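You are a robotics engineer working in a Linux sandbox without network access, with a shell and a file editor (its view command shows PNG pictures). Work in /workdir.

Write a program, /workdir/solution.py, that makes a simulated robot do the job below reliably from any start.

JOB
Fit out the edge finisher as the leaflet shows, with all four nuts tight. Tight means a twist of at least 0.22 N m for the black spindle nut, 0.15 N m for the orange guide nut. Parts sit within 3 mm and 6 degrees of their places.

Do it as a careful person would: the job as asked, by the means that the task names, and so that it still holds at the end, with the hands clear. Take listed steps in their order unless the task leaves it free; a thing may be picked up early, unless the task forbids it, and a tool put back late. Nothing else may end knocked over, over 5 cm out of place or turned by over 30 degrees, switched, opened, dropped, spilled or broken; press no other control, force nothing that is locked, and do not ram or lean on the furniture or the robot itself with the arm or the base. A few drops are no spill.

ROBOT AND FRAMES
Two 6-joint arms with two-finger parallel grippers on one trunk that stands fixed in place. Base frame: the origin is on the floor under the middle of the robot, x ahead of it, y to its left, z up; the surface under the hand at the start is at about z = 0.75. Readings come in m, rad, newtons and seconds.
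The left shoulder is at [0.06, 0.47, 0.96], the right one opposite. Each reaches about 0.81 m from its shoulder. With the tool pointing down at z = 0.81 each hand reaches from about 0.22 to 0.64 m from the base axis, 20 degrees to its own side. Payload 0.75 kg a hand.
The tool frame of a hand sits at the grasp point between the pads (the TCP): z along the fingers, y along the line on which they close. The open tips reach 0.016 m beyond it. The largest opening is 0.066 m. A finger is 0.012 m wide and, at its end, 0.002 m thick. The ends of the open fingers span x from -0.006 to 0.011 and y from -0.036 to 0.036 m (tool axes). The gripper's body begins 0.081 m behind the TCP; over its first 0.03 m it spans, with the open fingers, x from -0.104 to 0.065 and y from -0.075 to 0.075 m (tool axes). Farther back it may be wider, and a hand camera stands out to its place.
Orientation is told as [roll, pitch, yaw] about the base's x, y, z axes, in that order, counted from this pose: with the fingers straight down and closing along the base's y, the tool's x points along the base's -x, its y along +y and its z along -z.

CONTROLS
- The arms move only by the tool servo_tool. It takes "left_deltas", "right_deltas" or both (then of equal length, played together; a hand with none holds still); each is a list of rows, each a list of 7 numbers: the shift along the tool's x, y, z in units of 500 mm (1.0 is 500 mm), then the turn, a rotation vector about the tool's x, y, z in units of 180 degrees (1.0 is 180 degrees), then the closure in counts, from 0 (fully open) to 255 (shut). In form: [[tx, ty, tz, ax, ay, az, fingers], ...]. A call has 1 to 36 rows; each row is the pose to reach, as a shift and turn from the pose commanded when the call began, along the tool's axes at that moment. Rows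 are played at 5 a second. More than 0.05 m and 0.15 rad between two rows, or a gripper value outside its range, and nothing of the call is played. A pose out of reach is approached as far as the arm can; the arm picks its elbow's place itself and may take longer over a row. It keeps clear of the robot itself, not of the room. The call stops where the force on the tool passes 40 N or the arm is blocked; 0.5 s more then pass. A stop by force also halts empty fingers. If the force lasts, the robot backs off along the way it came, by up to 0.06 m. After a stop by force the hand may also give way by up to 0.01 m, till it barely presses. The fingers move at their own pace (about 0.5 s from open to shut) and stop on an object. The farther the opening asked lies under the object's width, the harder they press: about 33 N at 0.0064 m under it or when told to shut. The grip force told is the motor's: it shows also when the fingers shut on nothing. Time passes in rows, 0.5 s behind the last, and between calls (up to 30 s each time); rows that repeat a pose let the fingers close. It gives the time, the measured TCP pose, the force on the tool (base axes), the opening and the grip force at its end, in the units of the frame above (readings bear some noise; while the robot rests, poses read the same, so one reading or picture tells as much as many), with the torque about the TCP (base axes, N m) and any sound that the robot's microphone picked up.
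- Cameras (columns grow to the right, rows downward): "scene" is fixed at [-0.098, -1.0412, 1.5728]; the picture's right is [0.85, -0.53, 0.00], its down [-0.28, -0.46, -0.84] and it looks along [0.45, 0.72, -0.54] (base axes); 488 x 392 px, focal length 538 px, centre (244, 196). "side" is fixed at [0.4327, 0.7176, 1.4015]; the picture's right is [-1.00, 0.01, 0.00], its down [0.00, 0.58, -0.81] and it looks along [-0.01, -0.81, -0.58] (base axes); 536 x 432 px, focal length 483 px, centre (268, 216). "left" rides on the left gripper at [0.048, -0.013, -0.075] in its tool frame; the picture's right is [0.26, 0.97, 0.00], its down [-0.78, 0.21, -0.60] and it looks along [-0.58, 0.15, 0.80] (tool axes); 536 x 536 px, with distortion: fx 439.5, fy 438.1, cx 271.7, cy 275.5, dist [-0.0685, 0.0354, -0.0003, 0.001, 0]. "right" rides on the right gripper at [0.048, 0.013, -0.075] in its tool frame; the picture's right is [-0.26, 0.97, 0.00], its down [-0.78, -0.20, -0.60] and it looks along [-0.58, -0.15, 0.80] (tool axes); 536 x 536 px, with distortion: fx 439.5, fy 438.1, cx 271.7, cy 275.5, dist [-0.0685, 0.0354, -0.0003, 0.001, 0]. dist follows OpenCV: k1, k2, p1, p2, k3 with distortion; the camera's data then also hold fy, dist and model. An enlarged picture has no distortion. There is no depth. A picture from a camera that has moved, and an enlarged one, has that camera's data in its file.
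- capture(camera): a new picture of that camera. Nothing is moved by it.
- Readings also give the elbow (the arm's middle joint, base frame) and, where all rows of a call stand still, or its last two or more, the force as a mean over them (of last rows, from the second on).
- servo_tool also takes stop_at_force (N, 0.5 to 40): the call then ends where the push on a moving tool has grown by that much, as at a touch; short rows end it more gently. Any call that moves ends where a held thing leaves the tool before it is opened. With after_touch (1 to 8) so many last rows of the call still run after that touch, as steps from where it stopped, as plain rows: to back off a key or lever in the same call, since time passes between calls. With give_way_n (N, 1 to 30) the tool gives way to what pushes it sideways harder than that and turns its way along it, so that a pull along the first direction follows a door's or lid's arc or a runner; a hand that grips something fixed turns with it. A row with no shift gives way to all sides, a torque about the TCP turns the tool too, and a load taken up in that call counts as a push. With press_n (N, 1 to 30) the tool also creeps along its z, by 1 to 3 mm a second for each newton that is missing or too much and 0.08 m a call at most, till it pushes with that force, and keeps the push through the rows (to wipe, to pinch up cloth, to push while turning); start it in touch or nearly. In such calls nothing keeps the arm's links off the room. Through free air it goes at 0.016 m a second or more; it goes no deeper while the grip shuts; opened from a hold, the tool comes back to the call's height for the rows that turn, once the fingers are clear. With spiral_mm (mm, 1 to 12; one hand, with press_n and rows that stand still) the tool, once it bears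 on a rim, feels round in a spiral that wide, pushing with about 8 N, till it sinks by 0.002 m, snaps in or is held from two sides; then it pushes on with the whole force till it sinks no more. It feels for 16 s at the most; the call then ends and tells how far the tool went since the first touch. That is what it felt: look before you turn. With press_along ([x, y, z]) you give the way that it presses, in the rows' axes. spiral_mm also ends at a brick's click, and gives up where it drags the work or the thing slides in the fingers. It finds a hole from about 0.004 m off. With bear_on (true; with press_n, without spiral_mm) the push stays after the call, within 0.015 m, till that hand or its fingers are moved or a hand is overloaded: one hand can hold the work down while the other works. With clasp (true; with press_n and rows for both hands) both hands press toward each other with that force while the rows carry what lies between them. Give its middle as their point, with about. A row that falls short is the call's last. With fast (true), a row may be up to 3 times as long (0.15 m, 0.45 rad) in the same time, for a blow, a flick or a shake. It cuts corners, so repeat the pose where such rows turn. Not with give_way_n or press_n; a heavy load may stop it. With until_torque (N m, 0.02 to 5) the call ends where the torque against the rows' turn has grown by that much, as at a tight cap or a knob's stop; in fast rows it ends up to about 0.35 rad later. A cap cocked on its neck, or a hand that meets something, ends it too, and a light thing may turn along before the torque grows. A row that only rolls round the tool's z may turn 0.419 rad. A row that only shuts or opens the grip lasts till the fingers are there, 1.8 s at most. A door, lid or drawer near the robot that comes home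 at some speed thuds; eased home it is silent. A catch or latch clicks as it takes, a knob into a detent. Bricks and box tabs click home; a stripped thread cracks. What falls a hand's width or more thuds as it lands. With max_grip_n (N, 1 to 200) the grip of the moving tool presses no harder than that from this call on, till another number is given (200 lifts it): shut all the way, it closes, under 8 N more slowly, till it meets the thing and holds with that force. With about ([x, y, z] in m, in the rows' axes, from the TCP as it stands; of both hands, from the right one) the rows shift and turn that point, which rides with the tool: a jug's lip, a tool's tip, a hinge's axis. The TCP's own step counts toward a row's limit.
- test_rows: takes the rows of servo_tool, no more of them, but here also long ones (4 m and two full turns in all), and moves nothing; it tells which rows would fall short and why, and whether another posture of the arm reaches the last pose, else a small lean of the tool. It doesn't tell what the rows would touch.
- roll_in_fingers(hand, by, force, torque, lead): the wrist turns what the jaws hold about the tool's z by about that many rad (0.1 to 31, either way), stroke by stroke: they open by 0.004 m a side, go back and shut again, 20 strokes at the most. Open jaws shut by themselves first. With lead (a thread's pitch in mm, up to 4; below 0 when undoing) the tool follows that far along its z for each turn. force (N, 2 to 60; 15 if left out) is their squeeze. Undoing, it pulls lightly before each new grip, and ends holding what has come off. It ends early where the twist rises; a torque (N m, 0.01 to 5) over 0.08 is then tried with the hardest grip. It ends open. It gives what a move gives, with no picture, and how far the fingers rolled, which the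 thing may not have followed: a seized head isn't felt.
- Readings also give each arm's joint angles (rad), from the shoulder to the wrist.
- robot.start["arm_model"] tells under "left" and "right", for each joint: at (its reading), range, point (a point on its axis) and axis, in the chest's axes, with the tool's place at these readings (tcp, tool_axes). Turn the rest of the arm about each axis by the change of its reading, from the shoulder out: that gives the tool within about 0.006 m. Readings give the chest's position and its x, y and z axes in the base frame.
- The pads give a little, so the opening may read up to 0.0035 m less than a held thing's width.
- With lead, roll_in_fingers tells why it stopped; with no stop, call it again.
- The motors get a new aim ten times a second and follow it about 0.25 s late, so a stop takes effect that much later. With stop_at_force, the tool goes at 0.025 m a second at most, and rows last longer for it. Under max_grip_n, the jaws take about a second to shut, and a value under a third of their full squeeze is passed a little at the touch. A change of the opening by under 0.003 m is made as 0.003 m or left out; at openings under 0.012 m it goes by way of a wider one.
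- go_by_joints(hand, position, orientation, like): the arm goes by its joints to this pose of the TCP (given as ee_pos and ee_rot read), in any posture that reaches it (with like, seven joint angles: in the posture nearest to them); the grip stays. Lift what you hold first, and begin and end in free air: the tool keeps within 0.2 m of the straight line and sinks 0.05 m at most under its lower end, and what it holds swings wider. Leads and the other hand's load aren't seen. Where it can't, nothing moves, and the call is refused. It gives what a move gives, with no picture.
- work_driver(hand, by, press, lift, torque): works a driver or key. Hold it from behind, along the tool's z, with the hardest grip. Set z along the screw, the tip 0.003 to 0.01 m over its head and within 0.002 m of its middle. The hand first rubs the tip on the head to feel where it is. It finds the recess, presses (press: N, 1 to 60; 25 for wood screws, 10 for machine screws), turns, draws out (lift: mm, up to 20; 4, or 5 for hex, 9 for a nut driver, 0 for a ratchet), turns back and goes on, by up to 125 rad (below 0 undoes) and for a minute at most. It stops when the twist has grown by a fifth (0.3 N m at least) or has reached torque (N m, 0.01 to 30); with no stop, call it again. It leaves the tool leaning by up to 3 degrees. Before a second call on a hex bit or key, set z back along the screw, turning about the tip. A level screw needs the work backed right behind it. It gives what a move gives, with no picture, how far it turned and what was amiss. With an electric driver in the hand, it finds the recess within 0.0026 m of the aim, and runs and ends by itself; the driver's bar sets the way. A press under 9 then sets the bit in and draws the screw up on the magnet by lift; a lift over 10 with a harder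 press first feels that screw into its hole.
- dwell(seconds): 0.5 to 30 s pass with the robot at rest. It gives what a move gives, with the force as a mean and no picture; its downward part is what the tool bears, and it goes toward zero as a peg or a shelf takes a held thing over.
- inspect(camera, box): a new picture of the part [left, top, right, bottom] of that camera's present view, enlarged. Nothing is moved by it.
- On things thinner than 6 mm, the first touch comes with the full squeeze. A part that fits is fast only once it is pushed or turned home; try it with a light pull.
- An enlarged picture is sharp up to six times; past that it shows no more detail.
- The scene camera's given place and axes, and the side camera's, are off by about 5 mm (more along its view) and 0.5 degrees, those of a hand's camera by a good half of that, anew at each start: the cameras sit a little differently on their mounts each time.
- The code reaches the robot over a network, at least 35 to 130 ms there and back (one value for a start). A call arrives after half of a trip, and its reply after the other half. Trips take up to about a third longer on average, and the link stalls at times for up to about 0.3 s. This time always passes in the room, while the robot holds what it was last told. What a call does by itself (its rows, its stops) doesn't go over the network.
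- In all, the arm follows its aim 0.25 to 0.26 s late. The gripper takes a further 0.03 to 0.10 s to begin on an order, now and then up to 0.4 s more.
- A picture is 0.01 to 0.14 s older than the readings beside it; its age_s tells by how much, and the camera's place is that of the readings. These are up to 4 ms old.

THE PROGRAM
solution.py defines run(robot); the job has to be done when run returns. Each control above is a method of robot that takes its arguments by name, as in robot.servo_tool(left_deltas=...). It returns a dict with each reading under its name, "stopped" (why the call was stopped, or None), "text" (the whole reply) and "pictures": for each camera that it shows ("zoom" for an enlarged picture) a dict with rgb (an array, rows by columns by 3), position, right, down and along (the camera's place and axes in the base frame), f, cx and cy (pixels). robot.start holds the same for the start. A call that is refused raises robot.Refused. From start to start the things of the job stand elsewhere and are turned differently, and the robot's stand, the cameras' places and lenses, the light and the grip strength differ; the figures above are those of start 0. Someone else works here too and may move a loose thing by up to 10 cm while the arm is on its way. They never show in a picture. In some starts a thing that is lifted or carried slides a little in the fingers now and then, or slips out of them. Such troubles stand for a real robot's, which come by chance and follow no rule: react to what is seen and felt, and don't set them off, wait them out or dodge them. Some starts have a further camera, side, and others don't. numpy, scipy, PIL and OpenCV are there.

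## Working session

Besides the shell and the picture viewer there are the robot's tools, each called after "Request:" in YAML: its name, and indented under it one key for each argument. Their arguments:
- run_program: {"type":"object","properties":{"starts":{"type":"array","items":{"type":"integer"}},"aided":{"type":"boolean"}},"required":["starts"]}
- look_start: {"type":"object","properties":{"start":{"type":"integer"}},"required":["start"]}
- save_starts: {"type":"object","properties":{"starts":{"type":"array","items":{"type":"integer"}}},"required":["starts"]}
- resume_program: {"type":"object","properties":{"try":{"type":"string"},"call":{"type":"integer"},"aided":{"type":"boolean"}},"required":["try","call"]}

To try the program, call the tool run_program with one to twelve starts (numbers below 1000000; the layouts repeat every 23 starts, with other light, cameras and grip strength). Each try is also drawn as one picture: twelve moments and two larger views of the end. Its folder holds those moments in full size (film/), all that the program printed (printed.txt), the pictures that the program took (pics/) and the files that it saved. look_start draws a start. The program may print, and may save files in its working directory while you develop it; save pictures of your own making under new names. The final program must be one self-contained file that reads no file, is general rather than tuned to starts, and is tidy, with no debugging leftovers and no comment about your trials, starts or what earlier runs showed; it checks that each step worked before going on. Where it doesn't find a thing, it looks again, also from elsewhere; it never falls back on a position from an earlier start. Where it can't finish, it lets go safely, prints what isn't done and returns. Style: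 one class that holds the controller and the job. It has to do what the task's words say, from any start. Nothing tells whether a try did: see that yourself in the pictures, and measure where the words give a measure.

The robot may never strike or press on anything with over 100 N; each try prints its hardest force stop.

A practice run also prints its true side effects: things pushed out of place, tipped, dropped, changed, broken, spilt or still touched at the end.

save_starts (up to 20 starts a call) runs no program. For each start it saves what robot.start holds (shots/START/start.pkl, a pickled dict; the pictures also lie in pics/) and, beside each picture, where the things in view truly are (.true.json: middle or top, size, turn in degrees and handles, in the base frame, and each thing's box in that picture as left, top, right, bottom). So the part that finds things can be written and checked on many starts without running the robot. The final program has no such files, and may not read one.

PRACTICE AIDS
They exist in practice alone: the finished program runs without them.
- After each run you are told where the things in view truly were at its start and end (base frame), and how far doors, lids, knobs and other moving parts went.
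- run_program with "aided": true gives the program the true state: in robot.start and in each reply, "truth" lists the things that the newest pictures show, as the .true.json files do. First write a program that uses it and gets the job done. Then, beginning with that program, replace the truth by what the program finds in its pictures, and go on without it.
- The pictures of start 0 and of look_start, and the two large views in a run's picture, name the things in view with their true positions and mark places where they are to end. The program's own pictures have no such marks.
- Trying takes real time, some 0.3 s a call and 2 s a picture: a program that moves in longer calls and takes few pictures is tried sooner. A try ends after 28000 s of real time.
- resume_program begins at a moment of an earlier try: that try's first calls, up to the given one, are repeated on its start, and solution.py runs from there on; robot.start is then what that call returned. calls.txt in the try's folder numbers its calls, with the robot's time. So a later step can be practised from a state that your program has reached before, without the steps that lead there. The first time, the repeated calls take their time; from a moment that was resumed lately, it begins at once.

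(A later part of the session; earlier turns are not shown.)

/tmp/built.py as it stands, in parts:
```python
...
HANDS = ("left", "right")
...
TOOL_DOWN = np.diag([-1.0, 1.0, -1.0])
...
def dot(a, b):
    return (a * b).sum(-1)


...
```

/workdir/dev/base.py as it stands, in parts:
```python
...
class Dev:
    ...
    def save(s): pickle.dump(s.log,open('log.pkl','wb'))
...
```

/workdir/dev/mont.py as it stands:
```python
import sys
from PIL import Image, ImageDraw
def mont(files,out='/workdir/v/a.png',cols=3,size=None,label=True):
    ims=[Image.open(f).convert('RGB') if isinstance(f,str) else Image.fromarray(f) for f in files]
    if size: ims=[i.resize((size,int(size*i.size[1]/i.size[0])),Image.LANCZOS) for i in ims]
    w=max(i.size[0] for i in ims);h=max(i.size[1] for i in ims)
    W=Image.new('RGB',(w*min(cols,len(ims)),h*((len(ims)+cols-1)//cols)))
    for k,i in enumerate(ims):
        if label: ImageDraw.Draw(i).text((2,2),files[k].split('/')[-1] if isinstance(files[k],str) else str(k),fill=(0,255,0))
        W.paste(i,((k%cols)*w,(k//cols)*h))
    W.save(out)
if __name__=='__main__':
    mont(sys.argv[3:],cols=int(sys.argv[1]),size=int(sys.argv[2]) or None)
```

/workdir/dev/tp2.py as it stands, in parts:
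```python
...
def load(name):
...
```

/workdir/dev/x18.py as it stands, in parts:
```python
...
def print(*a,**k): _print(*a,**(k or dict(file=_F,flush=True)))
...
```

View /workdir/v/a.png

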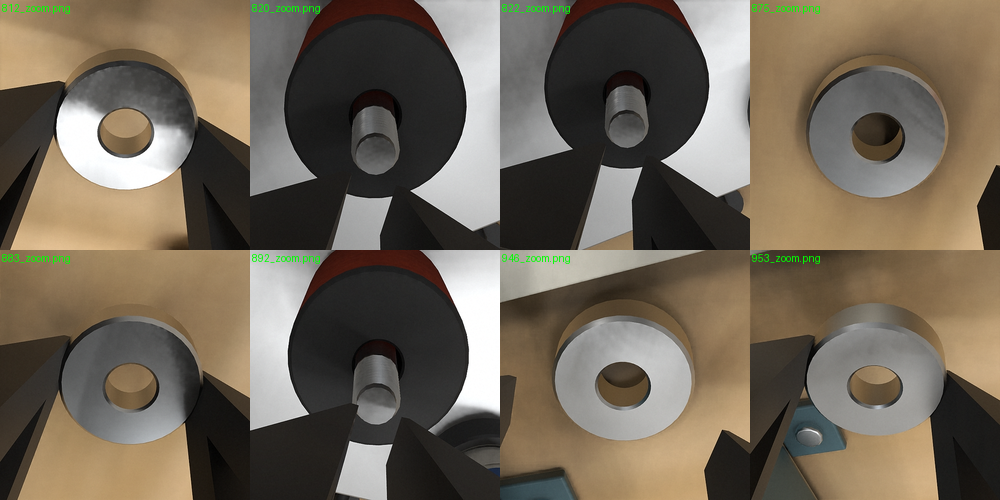

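Request:
run_program:
  starts: [102,103,104,105,106,107,108,109,110,111,112,113]

```text
start 102: the program ran to its end; ended at 2480 s after 1561 calls; force stops 0; side effects: none; picture: runs/065_start102/film.png
truly, at the start (base frame, m): steel collar middle [0.342, 0.283, 0.754], turned -97.0 degrees; sanding drum middle [0.374, -0.151, 0.771], turned 61.0 degrees; steel collar middle [0.581, 0.23, 0.754], turned -47.0 degrees; steel collar middle [0.611, -0.152, 0.754], turned -178.0 degrees; grooved burnisher middle [0.38, -0.312, 0.766], turned 134.0 degrees; brass spacer middle [0.392, -0.006, 0.756], turned -10.0 degrees; felt buff middle [0.568, -0.247, 0.759], turned -171.0 degrees; steel collar middle [0.383, -0.082, 0.754], turned -159.0 degrees; strap guide middle [0.33, 0.137, 0.756], turned 109.0 degrees; beeswax stick middle [0.283, -0.272, 0.777], turned 132.0 degrees; little gum jar middle [0.605, -0.043, 0.77], turned -113.0 degrees; black spindle nut middle [0.652, 0.266, 0.758], turned -77.0 degrees; orange guide nut middle [0.47, 0.157, 0.758], turned 160.0 degrees; black spindle nut middle [0.583, -0.327, 0.758], turned -28.0 degrees; orange guide nut middle [0.424, -0.213, 0.758], turned -172.0 degrees
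truly, at the end (base frame, m): steel collar middle [0.507, -0.09, 0.877], turned -159.0 degrees; sanding drum middle [0.507, 0.01, 0.832], turned 110.0 degrees; steel collar middle [0.507, 0.011, 0.806], turned -66.0 degrees; steel collar middle [0.507, -0.09, 0.806], turned -158.0 degrees; grooved burnisher middle [0.506, -0.09, 0.827], turned 144.0 degrees; brass spacer middle [0.507, -0.091, 0.849], turned 29.0 degrees; felt buff middle [0.507, -0.09, 0.864], turned 162.0 degrees; steel collar middle [0.506, 0.01, 0.857], turned 170.0 degrees; strap guide middle [0.435, -0.039, 0.808], turned 90.0 degrees; beeswax stick middle [0.555, -0.147, 0.829], turned 0.0 degrees; little gum jar middle [0.554, 0.062, 0.822], turned -13.0 degrees; black spindle nut middle [0.507, 0.01, 0.87], turned -177.0 degrees; orange guide nut middle [0.435, 0.055, 0.822], turned 115.0 degrees; black spindle nut middle [0.507, -0.09, 0.89], turned -72.0 degrees; orange guide nut middle [0.435, -0.135, 0.822], turned 112.0 degrees; scrap tray middle [0.445, -0.483, 0.763], turned -90.0 degrees
Setback: the felt is no longer where it was.
The edge finisher is fitted out and its four nuts are tight.

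start 103: the program ran to its end; ended at 2556 s after 1459 calls; force stops 0; side effects: none; picture: runs/065_start103/film.png
truly, at the start (base frame, m): steel collar middle [0.58, 0.302, 0.754], turned -127.0 degrees; sanding drum middle [0.37, 0.336, 0.771], turned -1.0 degrees; steel collar middle [0.563, 0.225, 0.754], turned -77.0 degrees; steel collar middle [0.384, -0.054, 0.754], turned -147.0 degrees; grooved burnisher middle [0.28, 0.004, 0.766], turned 97.0 degrees; brass spacer middle [0.493, -0.123, 0.756], turned -148.0 degrees; felt buff middle [0.357, -0.149, 0.759], turned -160.0 degrees; steel collar middle [0.249, -0.19, 0.754], turned 125.0 degrees; strap guide middle [0.244, 0.211, 0.756], turned 86.0 degrees; beeswax stick middle [0.456, -0.063, 0.777], turned -137.0 degrees; little gum jar middle [0.575, 0.385, 0.77], turned 12.0 degrees; black spindle nut middle [0.309, 0.078, 0.758], turned 62.0 degrees; orange guide nut middle [0.585, 0.165, 0.758], turned 30.0 degrees; black spindle nut middle [0.576, -0.051, 0.758], turned -108.0 degrees; orange guide nut middle [0.567, 0.065, 0.758], turned -71.0 degrees; scrap tray middle [0.395, -0.333, 0.763], turned -90.0 degrees
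truly, at the end (base frame, m): steel collar middle [0.457, 0.16, 0.806], turned -117.0 degrees; sanding drum middle [0.457, 0.16, 0.832], turned -21.0 degrees; steel collar middle [0.457, 0.06, 0.806], turned 30.0 degrees; steel collar middle [0.458, 0.16, 0.857], turned 154.0 degrees; grooved burnisher middle [0.457, 0.06, 0.827], turned 127.0 degrees; brass spacer middle [0.457, 0.06, 0.849], turned -109.0 degrees; felt buff middle [0.457, 0.06, 0.864], turned -151.0 degrees; steel collar middle [0.457, 0.06, 0.877], turned -155.0 degrees; strap guide middle [0.385, 0.111, 0.808], turned 90.0 degrees; beeswax stick middle [0.505, 0.004, 0.829], turned -91.0 degrees; little gum jar middle [0.504, 0.213, 0.822], turned -28.0 degrees; black spindle nut middle [0.457, 0.16, 0.87], turned 2.0 degrees; orange guide nut middle [0.385, 0.205, 0.822], turned -32.0 degrees; black spindle nut middle [0.457, 0.06, 0.89], turned 168.0 degrees; orange guide nut middle [0.385, 0.015, 0.822], turned -136.0 degrees; green casket middle [0.428, -0.52, 0.792], turned -90.0 degrees
Setback: the left arm did not get where it was sent (stopped in row 3 (left hand): the held thing left the tool; the commanded pose is now the measured one).
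The edge finisher is fitted out and its four nuts are tight.

start 104: the program ran to its end; ended at 2418 s after 1554 calls; force stops 0; side effects: none; picture: runs/065_start104/film.png
truly, at the start (base frame, m): steel collar middle [0.625, 0.288, 0.754], turned -70.0 degrees; sanding drum middle [0.45, 0.253, 0.771], turned 144.0 degrees; steel collar middle [0.306, 0.115, 0.754], turned 100.0 degrees; steel collar middle [0.61, -0.319, 0.754], turned -178.0 degrees; grooved burnisher middle [0.402, -0.337, 0.766], turned -66.0 degrees; brass spacer middle [0.265, -0.335, 0.756], turned -134.0 degrees; felt buff middle [0.548, -0.217, 0.759], turned -4.0 degrees; steel collar middle [0.364, -0.254, 0.754], turned 6.0 degrees; strap guide middle [0.367, -0.084, 0.756], turned 103.0 degrees; beeswax stick middle [0.616, -0.266, 0.777], turned -165.0 degrees; little gum jar middle [0.655, 0.192, 0.77], turned 18.0 degrees; black spindle nut middle [0.63, 0.09, 0.758], turned 69.0 degrees; orange guide nut middle [0.293, 0.296, 0.758], turned -22.0 degrees; black spindle nut middle [0.276, -0.137, 0.758], turned 74.0 degrees; orange guide nut middle [0.523, -0.332, 0.758], turned 10.0 degrees; scrap tray middle [0.445, -0.483, 0.763], turned -90.0 degrees
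truly, at the end (base frame, m): steel collar middle [0.508, 0.01, 0.806], turned -99.0 degrees; sanding drum middle [0.507, 0.011, 0.832], turned 164.0 degrees; steel collar middle [0.507, 0.01, 0.857], turned 149.0 degrees; steel collar middle [0.507, -0.09, 0.806], turned -138.0 degrees; grooved burnisher middle [0.507, -0.09, 0.827], turned -86.0 degrees; brass spacer middle [0.506, -0.09, 0.849], turned 166.0 degrees; felt buff middle [0.507, -0.09, 0.864], turned -24.0 degrees; steel collar middle [0.507, -0.091, 0.877], turned 56.0 degrees; strap guide middle [0.436, -0.041, 0.808], turned 90.0 degrees; beeswax stick middle [0.555, -0.147, 0.829], turned -180.0 degrees; little gum jar middle [0.553, 0.063, 0.822], turned -1.0 degrees; black spindle nut middle [0.507, 0.01, 0.87], turned -2.0 degrees; orange guide nut middle [0.435, 0.055, 0.822], turned -63.0 degrees; black spindle nut middle [0.507, -0.09, 0.89], turned 3.0 degrees; orange guide nut middle [0.435, -0.135, 0.822], turned -12.0 degrees; scrap tray middle [0.445, -0.483, 0.763], turned -90.0 degrees
Setback: the black nut is no longer where it was.
The edge finisher is fitted out and its four nuts are tight.

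start 105: the program ran to its end; ended at 2495 s after 1641 calls; force stops 0; side effects: none; picture: runs/065_start105/film.png
truly, at the start (base frame, m): steel collar middle [0.36, 0.166, 0.754], turned 65.0 degrees; sanding drum middle [0.332, 0.344, 0.771], turned 140.0 degrees; steel collar middle [0.611, 0.213, 0.754], turned 146.0 degrees; steel collar middle [0.548, -0.151, 0.754], turned -8.0 degrees; grooved burnisher middle [0.349, -0.035, 0.766], turned -89.0 degrees; brass spacer middle [0.306, -0.139, 0.756], turned 4.0 degrees; felt buff middle [0.365, 0.045, 0.759], turned -120.0 degrees; strap guide middle [0.293, 0.112, 0.756], turned 90.0 degrees; beeswax stick middle [0.636, -0.168, 0.777], turned -115.0 degrees; little gum jar middle [0.45, 0.299, 0.77], turned 60.0 degrees; black spindle nut middle [0.433, 0.381, 0.758], turned -116.0 degrees; orange guide nut middle [0.631, 0.337, 0.758], turned 73.0 degrees; black spindle nut middle [0.394, -0.216, 0.758], turned 72.0 degrees; orange guide nut middle [0.392, -0.091, 0.758], turned -8.0 degrees
truly, at the end (base frame, m): steel collar middle [0.507, 0.11, 0.806], turned 65.0 degrees; sanding drum middle [0.507, 0.11, 0.832], turned 121.0 degrees; steel collar middle [0.507, 0.109, 0.857], turned -174.0 degrees; steel collar middle [0.507, 0.01, 0.877], turned 10.0 degrees; grooved burnisher middle [0.507, 0.01, 0.827], turned -125.0 degrees; brass spacer middle [0.508, 0.01, 0.849], turned 24.0 degrees; felt buff middle [0.507, 0.01, 0.864], turned -141.0 degrees; strap guide middle [0.436, 0.059, 0.808], turned 90.0 degrees; beeswax stick middle [0.555, -0.046, 0.829], turned -91.0 degrees; little gum jar middle [0.552, 0.163, 0.822], turned 51.0 degrees; black spindle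 nut middle [0.507, 0.11, 0.87], turned 138.0 degrees; orange guide nut middle [0.435, 0.155, 0.822], turned 11.0 degrees; black spindle nut middle [0.507, 0.01, 0.89], turned -62.0 degrees; orange guide nut middle [0.435, -0.035, 0.822], turned -37.0 degrees; scrap tray middle [0.445, -0.383, 0.763], turned -90.0 degrees; green casket middle [0.478, -0.57, 0.792], turned -90.0 degrees
Setback: the left arm did not get where it was sent (stopped in row 5 (left hand): the held thing left the tool; the commanded pose is now the measured one).
The edge finisher is fitted out and its four nuts are tight.

start 106: the program ran to its end; ended at 2221 s after 1299 calls; force stops 0; side effects: none; picture: runs/065_start106/film.png
truly, at the start (base frame, m): steel collar middle [0.526, 0.136, 0.756], turned 128.0 degrees; sanding drum middle [0.335, 0.224, 0.771], turned 144.0 degrees; steel collar middle [0.23, 0.348, 0.754], turned 46.0 degrees; steel collar middle [0.237, -0.08, 0.754], turned -105.0 degrees; grooved burnisher middle [0.237, -0.261, 0.766], turned 124.0 degrees; brass spacer middle [0.334, -0.216, 0.756], turned 9.0 degrees; felt buff middle [0.495, -0.102, 0.759], turned -22.0 degrees; steel collar middle [0.296, -0.147, 0.754], turned -167.0 degrees; strap guide middle [0.231, 0.095, 0.756], turned 102.0 degrees; beeswax stick middle [0.444, -0.234, 0.777], turned 158.0 degrees; little gum jar middle [0.461, 0.228, 0.77], turned -26.0 degrees; black spindle nut middle [0.23, 0.249, 0.758], turned 93.0 degrees; orange guide nut middle [0.376, 0.364, 0.758], turned 92.0 degrees; black spindle nut middle [0.3, -0.09, 0.758], turned 97.0 degrees; orange guide nut middle [0.24, -0.13, 0.758], turned -101.0 degrees; scrap tray middle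 [0.345, -0.383, 0.763], turned -90.0 degrees
truly, at the end (base frame, m): steel collar middle [0.406, 0.01, 0.877], turned -132.0 degrees; sanding drum middle [0.407, 0.111, 0.832], turned 173.0 degrees; steel collar middle [0.406, 0.11, 0.806], turned -4.0 degrees; steel collar middle [0.407, 0.11, 0.857], turned -156.0 degrees; grooved burnisher middle [0.407, 0.01, 0.827], turned 34.0 degrees; brass spacer middle [0.407, 0.01, 0.849], turned 63.0 degrees; felt buff middle [0.407, 0.01, 0.864], turned -51.0 degrees; steel collar middle [0.407, 0.01, 0.806], turned 154.0 degrees; strap guide middle [0.336, 0.06, 0.808], turned 90.0 degrees; beeswax stick middle [0.454, -0.046, 0.829], turned 180.0 degrees; little gum jar middle [0.453, 0.163, 0.822], turned 5.0 degrees; black spindle nut middle [0.407, 0.11, 0.87], turned -47.0 degrees; orange guide nut middle [0.335, 0.155, 0.822], turned 27.0 degrees; black spindle nut middle [0.407, 0.01, 0.89], turned -9.0 degrees; orange guide nut middle [0.335, -0.035, 0.822], turned -75.0 degrees; green casket middle [0.378, -0.57, 0.792], turned -90.0 degrees
Setback: the right arm did not get where it was sent (right hand out of reach, approached as far as the arm can).
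The edge finisher is fitted out and its four nuts are tight.

start 107: the program ran to its end; ended at 2348 s after 1394 calls; force stops 0; side effects: none; picture: runs/065_start107/film.png
truly, at the start (base frame, m): steel collar middle [0.334, 0.342, 0.754], turned 160.0 degrees; sanding drum middle [0.529, 0.352, 0.771], turned -156.0 degrees; steel collar middle [0.428, 0.216, 0.754], turned 16.0 degrees; steel collar middle [0.671, -0.155, 0.754], turned -44.0 degrees; grooved burnisher middle [0.243, -0.216, 0.766], turned 17.0 degrees; brass spacer middle [0.547, -0.03, 0.756], turned 121.0 degrees; felt buff middle [0.261, -0.055, 0.759], turned -92.0 degrees; steel collar middle [0.274, -0.122, 0.754], turned -89.0 degrees; strap guide middle [0.297, 0.106, 0.756], turned -85.0 degrees; beeswax stick middle [0.419, -0.295, 0.777], turned -107.0 degrees; little gum jar middle [0.55, 0.282, 0.77], turned 26.0 degrees; black spindle nut middle [0.232, 0.155, 0.758], turned 144.0 degrees; orange guide nut middle [0.258, 0.253, 0.758], turned -143.0 degrees; black spindle nut middle [0.486, -0.259, 0.758], turned -13.0 degrees; orange guide nut middle [0.41, -0.184, 0.758], turned 157.0 degrees
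truly, at the end (base frame, m): steel collar middle [0.457, 0.06, 0.857], turned 170.0 degrees; sanding drum middle [0.457, 0.06, 0.832], turned 164.0 degrees; steel collar middle [0.457, 0.061, 0.806], turned -5.0 degrees; steel collar middle [0.457, -0.04, 0.877], turned -26.0 degrees; grooved burnisher middle [0.457, -0.04, 0.827], turned -23.0 degrees; brass spacer middle [0.457, -0.04, 0.849], turned 124.0 degrees; felt buff middle [0.457, -0.04, 0.864], turned -132.0 degrees; steel collar middle [0.457, -0.04, 0.806], turned -130.0 degrees; strap guide middle [0.386, 0.009, 0.808], turned -90.0 degrees; beeswax stick middle [0.506, -0.096, 0.829], turned -89.0 degrees; little gum jar middle [0.502, 0.113, 0.822], turned 6.0 degrees; black spindle nut middle [0.457, 0.06, 0.87], turned 143.0 degrees; orange guide nut middle [0.385, 0.105, 0.822], turned 126.0 degrees; black spindle nut middle [0.457, -0.04, 0.89], turned -89.0 degrees; orange guide nut middle [0.385, -0.085, 0.822], turned 132.0 degrees; scrap tray middle [0.395, -0.433, 0.763], turned -90.0 degrees
The edge finisher is fitted out and its four nuts are tight.

start 108: the program ran to its end; ended at 2707 s after 1566 calls; force stops 0; side effects: none; picture: runs/065_start108/film.png
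truly, at the start (base frame, m): steel collar middle [0.617, 0.325, 0.754], turned 86.0 degrees; sanding drum middle [0.523, 0.337, 0.771], turned 114.0 degrees; steel collar middle [0.596, 0.045, 0.754], turned 81.0 degrees; steel collar middle [0.568, -0.095, 0.754], turned -38.0 degrees; grooved burnisher middle [0.433, -0.169, 0.766], turned 82.0 degrees; brass spacer middle [0.39, -0.231, 0.756], turned 83.0 degrees; felt buff middle [0.525, -0.181, 0.759], turned -167.0 degrees; steel collar middle [0.616, -0.205, 0.754], turned -136.0 degrees; strap guide middle [0.358, -0.041, 0.756], turned -90.0 degrees; beeswax stick middle [0.413, -0.102, 0.777], turned 104.0 degrees; little gum jar middle [0.337, 0.375, 0.77], turned 123.0 degrees; black spindle nut middle [0.381, 0.158, 0.758], turned -132.0 degrees; orange guide nut middle [0.293, 0.265, 0.758], turned -111.0 degrees; black spindle nut middle [0.291, -0.149, 0.758], turned -83.0 degrees; orange guide nut middle [0.457, -0.09, 0.758], turned 83.0 degrees
truly, at the end (base frame, m): steel collar middle [0.507, 0.111, 0.806], turned 57.0 degrees; sanding drum middle [0.507, 0.11, 0.832], turned 129.0 degrees; steel collar middle [0.506, 0.01, 0.806], turned 95.0 degrees; steel collar middle [0.507, 0.111, 0.857], turned -18.0 degrees; grooved burnisher middle [0.507, 0.01, 0.827], turned 52.0 degrees; brass spacer middle [0.507, 0.01, 0.849], turned 153.0 degrees; felt buff middle [0.507, 0.01, 0.864], turned -117.0 degrees; steel collar middle [0.507, 0.01, 0.877], turned -96.0 degrees; strap guide middle [0.435, 0.06, 0.808], turned -90.0 degrees; beeswax stick middle [0.555, -0.045, 0.829], turned 1.0 degrees; little gum jar middle [0.552, 0.163, 0.822], turned 112.0 degrees; black spindle nut middle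 [0.507, 0.11, 0.87], turned 70.0 degrees; orange guide nut middle [0.435, 0.155, 0.822], turned -145.0 degrees; black spindle nut middle [0.507, 0.01, 0.89], turned -152.0 degrees; orange guide nut middle [0.435, -0.035, 0.822], turned 8.0 degrees; scrap tray middle [0.445, -0.383, 0.763], turned -90.0 degrees
Setback: the drum is no longer where it was.
The edge finisher is fitted out and its four nuts are tight.

start 109: the program ran to its end; ended at 2445 s after 1407 calls; force stops 0; side effects: none; picture: runs/065_start109/film.png
truly, at the start (base frame, m): steel collar middle [0.252, 0.323, 0.754], turned 145.0 degrees; sanding drum middle [0.368, 0.381, 0.771], turned 118.0 degrees; steel collar middle [0.34, 0.008, 0.754], turned 93.0 degrees; steel collar middle [0.329, -0.083, 0.754], turned 44.0 degrees; grooved burnisher middle [0.561, 0.061, 0.766], turned -154.0 degrees; brass spacer middle [0.572, -0.138, 0.756], turned 69.0 degrees; felt buff middle [0.445, -0.14, 0.759], turned -24.0 degrees; steel collar middle [0.217, 0.057, 0.754], turned -179.0 degrees; strap guide middle [0.277, 0.067, 0.756], turned -95.0 degrees; beeswax stick middle [0.358, -0.202, 0.777], turned -145.0 degrees; little gum jar middle [0.449, 0.35, 0.77], turned 54.0 degrees; black spindle nut middle [0.55, 0.227, 0.758], turned 91.0 degrees; orange guide nut middle [0.499, 0.442, 0.758], turned -178.0 degrees; black spindle nut middle [0.557, -0.079, 0.758], turned 146.0 degrees; orange guide nut middle [0.334, -0.144, 0.758], turned 125.0 degrees; scrap tray middle [0.395, -0.333, 0.763], turned -90.0 degrees
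truly, at the end (base frame, m): steel collar middle [0.457, 0.161, 0.806], turned 124.0 degrees; sanding drum middle [0.457, 0.16, 0.832], turned 99.0 degrees; steel collar middle [0.457, 0.06, 0.877], turned 38.0 degrees; steel collar middle [0.457, 0.06, 0.806], turned 54.0 degrees; grooved burnisher middle [0.457, 0.06, 0.827], turned -176.0 degrees; brass spacer middle [0.457, 0.06, 0.849], turned 61.0 degrees; felt buff middle [0.457, 0.06, 0.864], turned 38.0 degrees; steel collar middle [0.457, 0.16, 0.857], turned 140.0 degrees; strap guide middle [0.386, 0.109, 0.808], turned -90.0 degrees; beeswax stick middle [0.504, 0.003, 0.829], turned 180.0 degrees; little gum jar middle [0.503, 0.213, 0.822], turned 45.0 degrees; black spindle nut middle [0.457, 0.16, 0.87], turned -71.0 degrees; orange guide nut middle [0.385, 0.205, 0.822], turned 111.0 degrees; black spindle nut middle [0.457, 0.06, 0.89], turned 31.0 degrees; orange guide nut middle [0.385, 0.015, 0.822], turned 107.0 degrees; green casket middle [0.428, -0.52, 0.792], turned -90.0 degrees
Setback: there is no room to take the collar to where it is needed.
The edge finisher is fitted out and its four nuts are tight.

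start 110: the program ran to its end; ended at 2704 s after 1519 calls; force stops 0; side effects: none; picture: runs/065_start110/film.png
truly, at the start (base frame, m): steel collar middle [0.446, 0.186, 0.754], turned 166.0 degrees; sanding drum middle [0.297, 0.198, 0.771], turned -11.0 degrees; steel collar middle [0.333, 0.017, 0.754], turned -9.0 degrees; steel collar middle [0.599, -0.197, 0.754], turned -99.0 degrees; grooved burnisher middle [0.606, -0.279, 0.766], turned -47.0 degrees; brass spacer middle [0.659, -0.345, 0.756], turned -60.0 degrees; felt buff middle [0.491, -0.34, 0.759], turned 163.0 degrees; steel collar middle [0.306, -0.429, 0.754], turned 89.0 degrees; strap guide middle [0.294, -0.158, 0.756], turned -88.0 degrees; beeswax stick middle [0.422, -0.331, 0.777], turned -30.0 degrees; little gum jar middle [0.388, 0.03, 0.77], turned 16.0 degrees; black spindle nut middle [0.526, 0.074, 0.758], turned 168.0 degrees; orange guide nut middle [0.288, 0.102, 0.758], turned 44.0 degrees; black spindle nut middle [0.296, -0.364, 0.758], turned 75.0 degrees; orange guide nut middle [0.352, -0.301, 0.758], turned -148.0 degrees; scrap tray middle [0.445, -0.583, 0.763], turned -90.0 degrees
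truly, at the end (base frame, m): steel collar middle [0.507, -0.19, 0.877], turned 108.0 degrees; sanding drum middle [0.507, -0.089, 0.832], turned -41.0 degrees; steel collar middle [0.506, -0.09, 0.806], turned -29.0 degrees; steel collar middle [0.508, -0.09, 0.857], turned -125.0 degrees; grooved burnisher middle [0.507, -0.189, 0.827], turned 43.0 degrees; brass spacer middle [0.506, -0.19, 0.849], turned -42.0 degrees; felt buff middle [0.507, -0.19, 0.864], turned 173.0 degrees; steel collar middle [0.507, -0.19, 0.806], turned 179.0 degrees; strap guide middle [0.434, -0.14, 0.808], turned -90.0 degrees; beeswax stick middle [0.555, -0.245, 0.829], turned -90.0 degrees; little gum jar middle [0.553, -0.038, 0.822], turned 26.0 degrees; black spindle nut middle [0.507, -0.19, 0.89], turned -27.0 degrees; orange guide nut middle [0.435, -0.235, 0.822], turned -30.0 degrees; black spindle nut middle [0.507, -0.09, 0.87], turned -35.0 degrees; orange guide nut middle [0.435, -0.045, 0.822], turned -157.0 degrees; care tray middle [0.446, 0.35, 0.764], turned -90.0 degrees
Setback: the collar is no longer where it was.
The edge finisher is fitted out and its four nuts are tight.

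start 111: the program ran to its end; ended at 2406 s after 1524 calls; force stops 0; side effects: none; picture: runs/065_start111/film.png
truly, at the start (base frame, m): steel collar middle [0.349, 0.215, 0.754], turned 179.0 degrees; sanding drum middle [0.654, 0.105, 0.771], turned -15.0 degrees; steel collar middle [0.637, 0.329, 0.754], turned -173.0 degrees; steel collar middle [0.421, -0.06, 0.754], turned 90.0 degrees; grooved burnisher middle [0.352, -0.154, 0.766], turned 133.0 degrees; brass spacer middle [0.35, 0.049, 0.756], turned 111.0 degrees; felt buff middle [0.561, -0.201, 0.759], turned 85.0 degrees; steel collar middle [0.444, -0.158, 0.754], turned -144.0 degrees; strap guide middle [0.429, 0.163, 0.756], turned -91.0 degrees; beeswax stick middle [0.654, -0.279, 0.777], turned -5.0 degrees; little gum jar middle [0.553, 0.248, 0.77], turned -150.0 degrees; black spindle nut middle [0.481, 0.325, 0.758], turned -175.0 degrees; orange guide nut middle [0.485, 0.162, 0.758], turned 110.0 degrees; black spindle nut middle [0.373, -0.264, 0.758], turned -175.0 degrees; orange guide nut middle [0.66, -0.163, 0.758], turned -162.0 degrees; scrap tray middle [0.495, -0.433, 0.763], turned -90.0 degrees
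truly, at the end (base frame, m): steel collar middle [0.557, 0.061, 0.857], turned -120.0 degrees; sanding drum middle [0.557, 0.06, 0.832], turned -36.0 degrees; steel collar middle [0.557, 0.061, 0.806], turned 156.0 degrees; steel collar middle [0.557, -0.04, 0.806], turned 117.0 degrees; grooved burnisher middle [0.557, -0.04, 0.827], turned 73.0 degrees; felt buff middle [0.557, -0.04, 0.864], turned 125.0 degrees; steel collar middle [0.557, -0.041, 0.877], turned 175.0 degrees; strap guide middle [0.486, 0.01, 0.808], turned -90.0 degrees; beeswax stick middle [0.604, -0.096, 0.829], turned 0.0 degrees; little gum jar middle [0.603, 0.113, 0.822], turned -140.0 degrees; black spindle nut middle [0.557, 0.06, 0.87], turned 74.0 degrees; orange guide nut middle [0.485, 0.105, 0.822], turned 130.0 degrees; black spindle nut middle [0.557, -0.04, 0.89], turned 52.0 degrees; orange guide nut middle [0.485, -0.085, 0.822], turned 165.0 degrees; scrap tray middle [0.495, -0.433, 0.763], turned -90.0 degrees; care tray middle [0.496, 0.5, 0.764], turned -90.0 degrees
The edge finisher is fitted out and its four nuts are tight.

start 112: the program ran to its end; ended at 2112 s after 1326 calls; force stops 0; side effects: none; picture: runs/065_start112/film.png
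truly, at the start (base frame, m): steel collar middle [0.532, 0.242, 0.754], turned 26.0 degrees; sanding drum middle [0.467, 0.392, 0.771], turned -152.0 degrees; steel collar middle [0.448, 0.306, 0.754], turned -72.0 degrees; steel collar middle [0.514, -0.248, 0.754], turned -74.0 degrees; grooved burnisher middle [0.3, -0.232, 0.766], turned 162.0 degrees; brass spacer middle [0.298, -0.084, 0.756], turned 26.0 degrees; felt buff middle [0.366, -0.115, 0.759], turned 154.0 degrees; steel collar middle [0.579, -0.171, 0.754], turned -43.0 degrees; strap guide middle [0.284, 0.108, 0.756], turned -116.0 degrees; beeswax stick middle [0.245, -0.038, 0.777], turned -90.0 degrees; little gum jar middle [0.3, 0.399, 0.77], turned 180.0 degrees; black spindle nut middle [0.551, 0.338, 0.758], turned 29.0 degrees; orange guide nut middle [0.287, 0.299, 0.758], turned -94.0 degrees; black spindle nut middle [0.217, -0.266, 0.758], turned -172.0 degrees; orange guide nut middle [0.504, -0.11, 0.758], turned -153.0 degrees; scrap tray middle [0.395, -0.383, 0.763], turned -90.0 degrees
truly, at the end (base frame, m): steel collar middle [0.457, 0.009, 0.806], turned 17.0 degrees; sanding drum middle [0.457, 0.11, 0.832], turned 176.0 degrees; steel collar middle [0.457, 0.11, 0.806], turned -91.0 degrees; steel collar middle [0.457, 0.11, 0.857], turned -25.0 degrees; grooved burnisher middle [0.457, 0.009, 0.827], turned 102.0 degrees; brass spacer middle [0.457, 0.01, 0.849], turned 46.0 degrees; felt buff middle [0.457, 0.01, 0.864], turned 124.0 degrees; steel collar middle [0.457, 0.01, 0.877], turned -24.0 degrees; strap guide middle [0.385, 0.06, 0.808], turned -90.0 degrees; beeswax stick middle [0.505, -0.046, 0.829], turned -90.0 degrees; little gum jar middle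 [0.502, 0.163, 0.822], turned 170.0 degrees; black spindle nut middle [0.457, 0.11, 0.87], turned -132.0 degrees; orange guide nut middle [0.385, 0.155, 0.822], turned -120.0 degrees; black spindle nut middle [0.457, 0.01, 0.89], turned 62.0 degrees; orange guide nut middle [0.385, -0.035, 0.822], turned 153.0 degrees; green casket middle [0.428, -0.57, 0.792], turned -90.0 degrees
The edge finisher is fitted out and its four nuts are tight.

start 113: the program ran to its end; ended at 2571 s after 1475 calls; force stops 0; side effects: none; picture: runs/065_start113/film.png
truly, at the start (base frame, m): steel collar middle [0.333, 0.351, 0.754], turned -68.0 degrees; sanding drum middle [0.556, 0.291, 0.771], turned -170.0 degrees; steel collar middle [0.387, 0.266, 0.754], turned 171.0 degrees; steel collar middle [0.341, -0.231, 0.754], turned -30.0 degrees; grooved burnisher middle [0.275, -0.188, 0.766], turned -74.0 degrees; brass spacer middle [0.604, 0.052, 0.756], turned 163.0 degrees; felt buff middle [0.637, -0.144, 0.759], turned 52.0 degrees; steel collar middle [0.508, -0.218, 0.754], turned -2.0 degrees; strap guide middle [0.316, 0.005, 0.756], turned 72.0 degrees; beeswax stick middle [0.616, -0.241, 0.777], turned -49.0 degrees; little gum jar middle [0.327, 0.275, 0.77], turned -69.0 degrees; black spindle nut middle [0.407, 0.394, 0.758], turned -8.0 degrees; orange guide nut middle [0.402, 0.21, 0.758], turned -99.0 degrees; black spindle nut middle [0.515, -0.102, 0.758], turned 180.0 degrees; orange guide nut middle [0.362, -0.165, 0.758], turned 85.0 degrees; scrap tray middle [0.445, -0.383, 0.763], turned -90.0 degrees
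truly, at the end (base frame, m): steel collar middle [0.507, 0.111, 0.857], turned -128.0 degrees; sanding drum middle [0.507, 0.11, 0.832], turned 170.0 degrees; steel collar middle [0.507, 0.111, 0.806], turned 160.0 degrees; steel collar middle [0.507, 0.01, 0.877], turned -82.0 degrees; grooved burnisher middle [0.507, 0.01, 0.827], turned -143.0 degrees; brass spacer middle [0.507, 0.01, 0.849], turned 155.0 degrees; felt buff middle [0.507, 0.01, 0.864], turned 72.0 degrees; steel collar middle [0.507, 0.01, 0.806], turned -23.0 degrees; strap guide middle [0.436, 0.061, 0.808], turned 90.0 degrees; beeswax stick middle [0.554, -0.047, 0.829], turned -1.0 degrees; little gum jar middle [0.553, 0.162, 0.822], turned -26.0 degrees; black spindle nut middle [0.507, 0.11, 0.87], turned -124.0 degrees; orange guide nut middle [0.435, 0.155, 0.822], turned -124.0 degrees; black spindle nut middle [0.507, 0.01, 0.89], turned 42.0 degrees; orange guide nut middle [0.435, -0.035, 0.822], turned 53.0 degrees; care tray middle [0.446, 0.55, 0.764], turned -90.0 degrees
Setback: the jar is no longer where it was.
The edge finisher is fitted out and its four nuts are tight.
```

```bash
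cd /workdir; cmp <(cat src/*.py) solution.py && cmp solution.py runs/065_start113/solution.py && echo same; grep -n -i "trial\|debug\|todo\|earlier run\|layout\|start [0-9]" solution.py; grep -c "^class " solution.py; grep -i "pull\|twist\|tight" runs/063_start88/o.txt | tail -14 | cut -c1-200; cat runs/06[45]_start*/printed.txt | cut -c1-70 | sed 's/the [a-z ]* is no longer/X is no longer/; s/row [0-9]*//' | sort | uniq -c; p=runs/065_start113/film; ls $p | tail -2
```

```text
same
2
The edge finisher is fitted out and its four nuts are tight.
     11 Setback: X is no longer where it was.
      1 Setback: the left arm did not get where it was sent (stopped in 
      4 Setback: the left arm did not get where it was sent (stopped in  
      1 Setback: the right arm did not get where it was sent (right hand out o
      1 Setback: there is no room to take the collar to where it is needed.
     24 The edge finisher is fitted out and its four nuts are tight.
10_2103s.png
11_2571s.png
```

```bash
cd /workdir; python3 - <<'E'
from PIL import Image
ims=[Image.open(f'runs/065_start{s}/film.png').crop((70,600,570,1000)).resize((400,320)) for s in (103,105,106,109,111,113)]
W=Image.new('RGB',(1200,640))
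for k,i in enumerate(ims): W.paste(i,(400*(k%3),320*(k//3)))
W.save('v/ends.png')
E
```

```text
(no output)
```

View /workdir/v/ends.png

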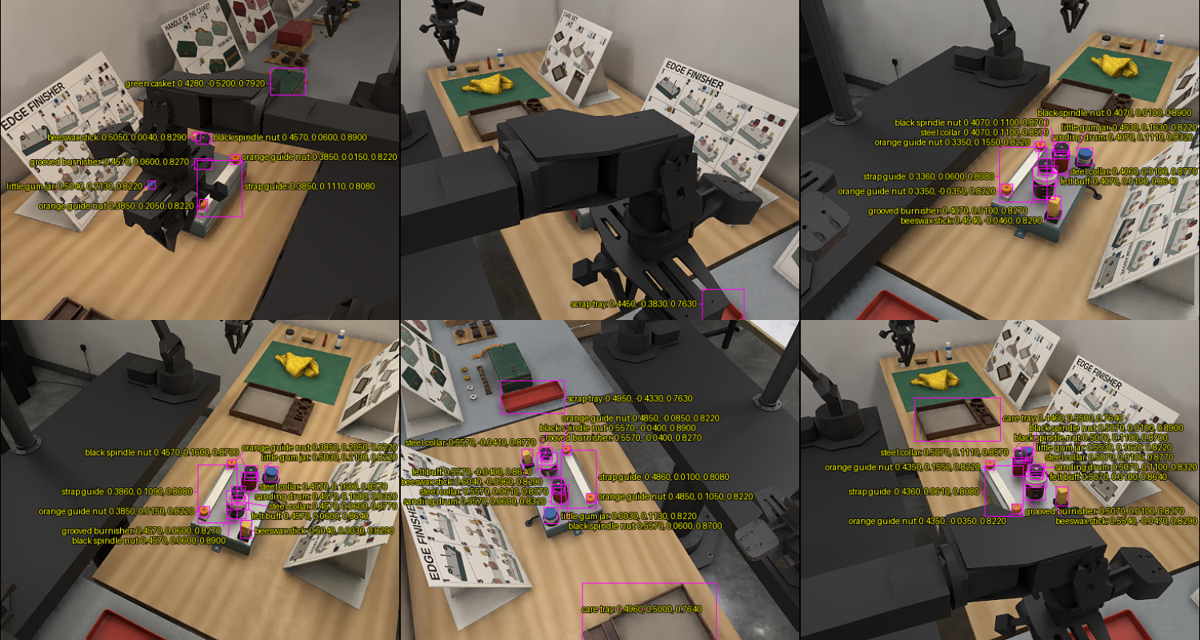

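```bash
cd /workdir/dev; cat > tq.py <<'E'
from off import *
import collections
for d in sorted(glob.glob('/workdir/runs/062_start*'))+['/workdir/runs/063_start88']:
    if d.endswith('062_start88'): continue
    L=pickle.load(open(d+'/log.pkl','rb'));G=collections.OrderedDict()
    for e in L:
        r=e[2]
        for h in HANDS:
            if h+'_torque' not in r or r[h+'_grasp_force']<16: continue
            w=1000*r[h+'_grip_width'];p=np.array(r[h+'_ee_pos'])
            z=(Rotation.from_euler('xyz',r[h+'_ee_rot']).as_matrix()@TOOL_DOWN)[:,2]
            k='black' if 31<w<36 and p[2]>.86 else 'orange' if 21.5<w<26 and .82<p[2]<.85 else None
            if k:
                key=next((q for q in G if q[0]==k and abs(q[1]-p[1])<.04),(k,p[1]))
                G.setdefault(key,[]).append(-np.dot(r[h+'_torque'],z))
    print(d.split('/')[-1],[(k[0],np.round(sorted(v)[-3:],2).tolist()) for k,v in G.items() if len(v)>8 and max(v)>.15])
E
python3 tq.py
```

```text
062_start74 [('black', [0.37, 0.38, 0.4]), ('black', [0.37, 0.43, 0.49]), ('orange', [0.31, 0.31, 0.32]), ('orange', [0.26, 0.32, 0.32])]
062_start76 [('black', [0.42, 0.53, 0.53]), ('black', [0.46, 0.53, 0.57]), ('orange', [0.34, 0.38, 0.38]), ('orange', [0.33, 0.34, 0.38])]
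062_start78 [('black', [0.43, 0.47, 0.55]), ('black', [0.47, 0.53, 0.64]), ('orange', [0.44, 0.44, 0.46]), ('orange', [0.35, 0.37, 0.43])]
062_start81 [('black', [0.4, 0.42, 0.57]), ('black', [0.5, 0.51, 0.67]), ('orange', [0.41, 0.42, 0.48]), ('orange', [0.42, 0.44, 0.45])]
062_start82 [('black', [0.55, 0.7, 0.79]), ('black', [0.51, 0.56, 0.59]), ('orange', [0.37, 0.41, 0.48]), ('orange', [0.36, 0.45, 0.5])]
062_start83 [('black', [0.61, 0.63, 0.65]), ('black', [0.5, 0.54, 0.57]), ('orange', [0.38, 0.38, 0.4]), ('orange', [0.31, 0.31, 0.35])]
062_start84 [('black', [0.55, 0.65, 0.65]), ('black', [0.5, 0.52, 0.57]), ('orange', [0.35, 0.36, 0.42]), ('orange', [0.38, 0.38, 0.4])]
062_start85 [('black', [0.47, 0.49, 0.5]), ('black', [0.55, 0.59, 0.63]), ('orange', [0.41, 0.46, 0.47]), ('orange', [0.36, 0.4, 0.45])]
062_start86 [('black', [0.5, 0.52, 0.53]), ('black', [0.4, 0.47, 0.6]), ('orange', [0.32, 0.4, 0.41]), ('orange', [0.34, 0.35, 0.37])]
062_start87 [('orange', [0.38, 0.39, 0.39]), ('black', [0.52, 0.54, 0.54]), ('black', [0.46, 0.61, 0.7]), ('orange', [0.32, 0.36, 0.41])]
062_start89 [('black', [0.6, 0.61, 0.67]), ('black', [0.54, 0.55, 0.61]), ('orange', [0.35, 0.38, 0.38]), ('orange', [0.38, 0.4, 0.4])]
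063_start88 [('black', [0.53, 0.56, 0.58]), ('black', [0.41, 0.47, 0.55]), ('orange', [0.37, 0.38, 0.38]), ('orange', [0.37, 0.39, 0.4])]
```

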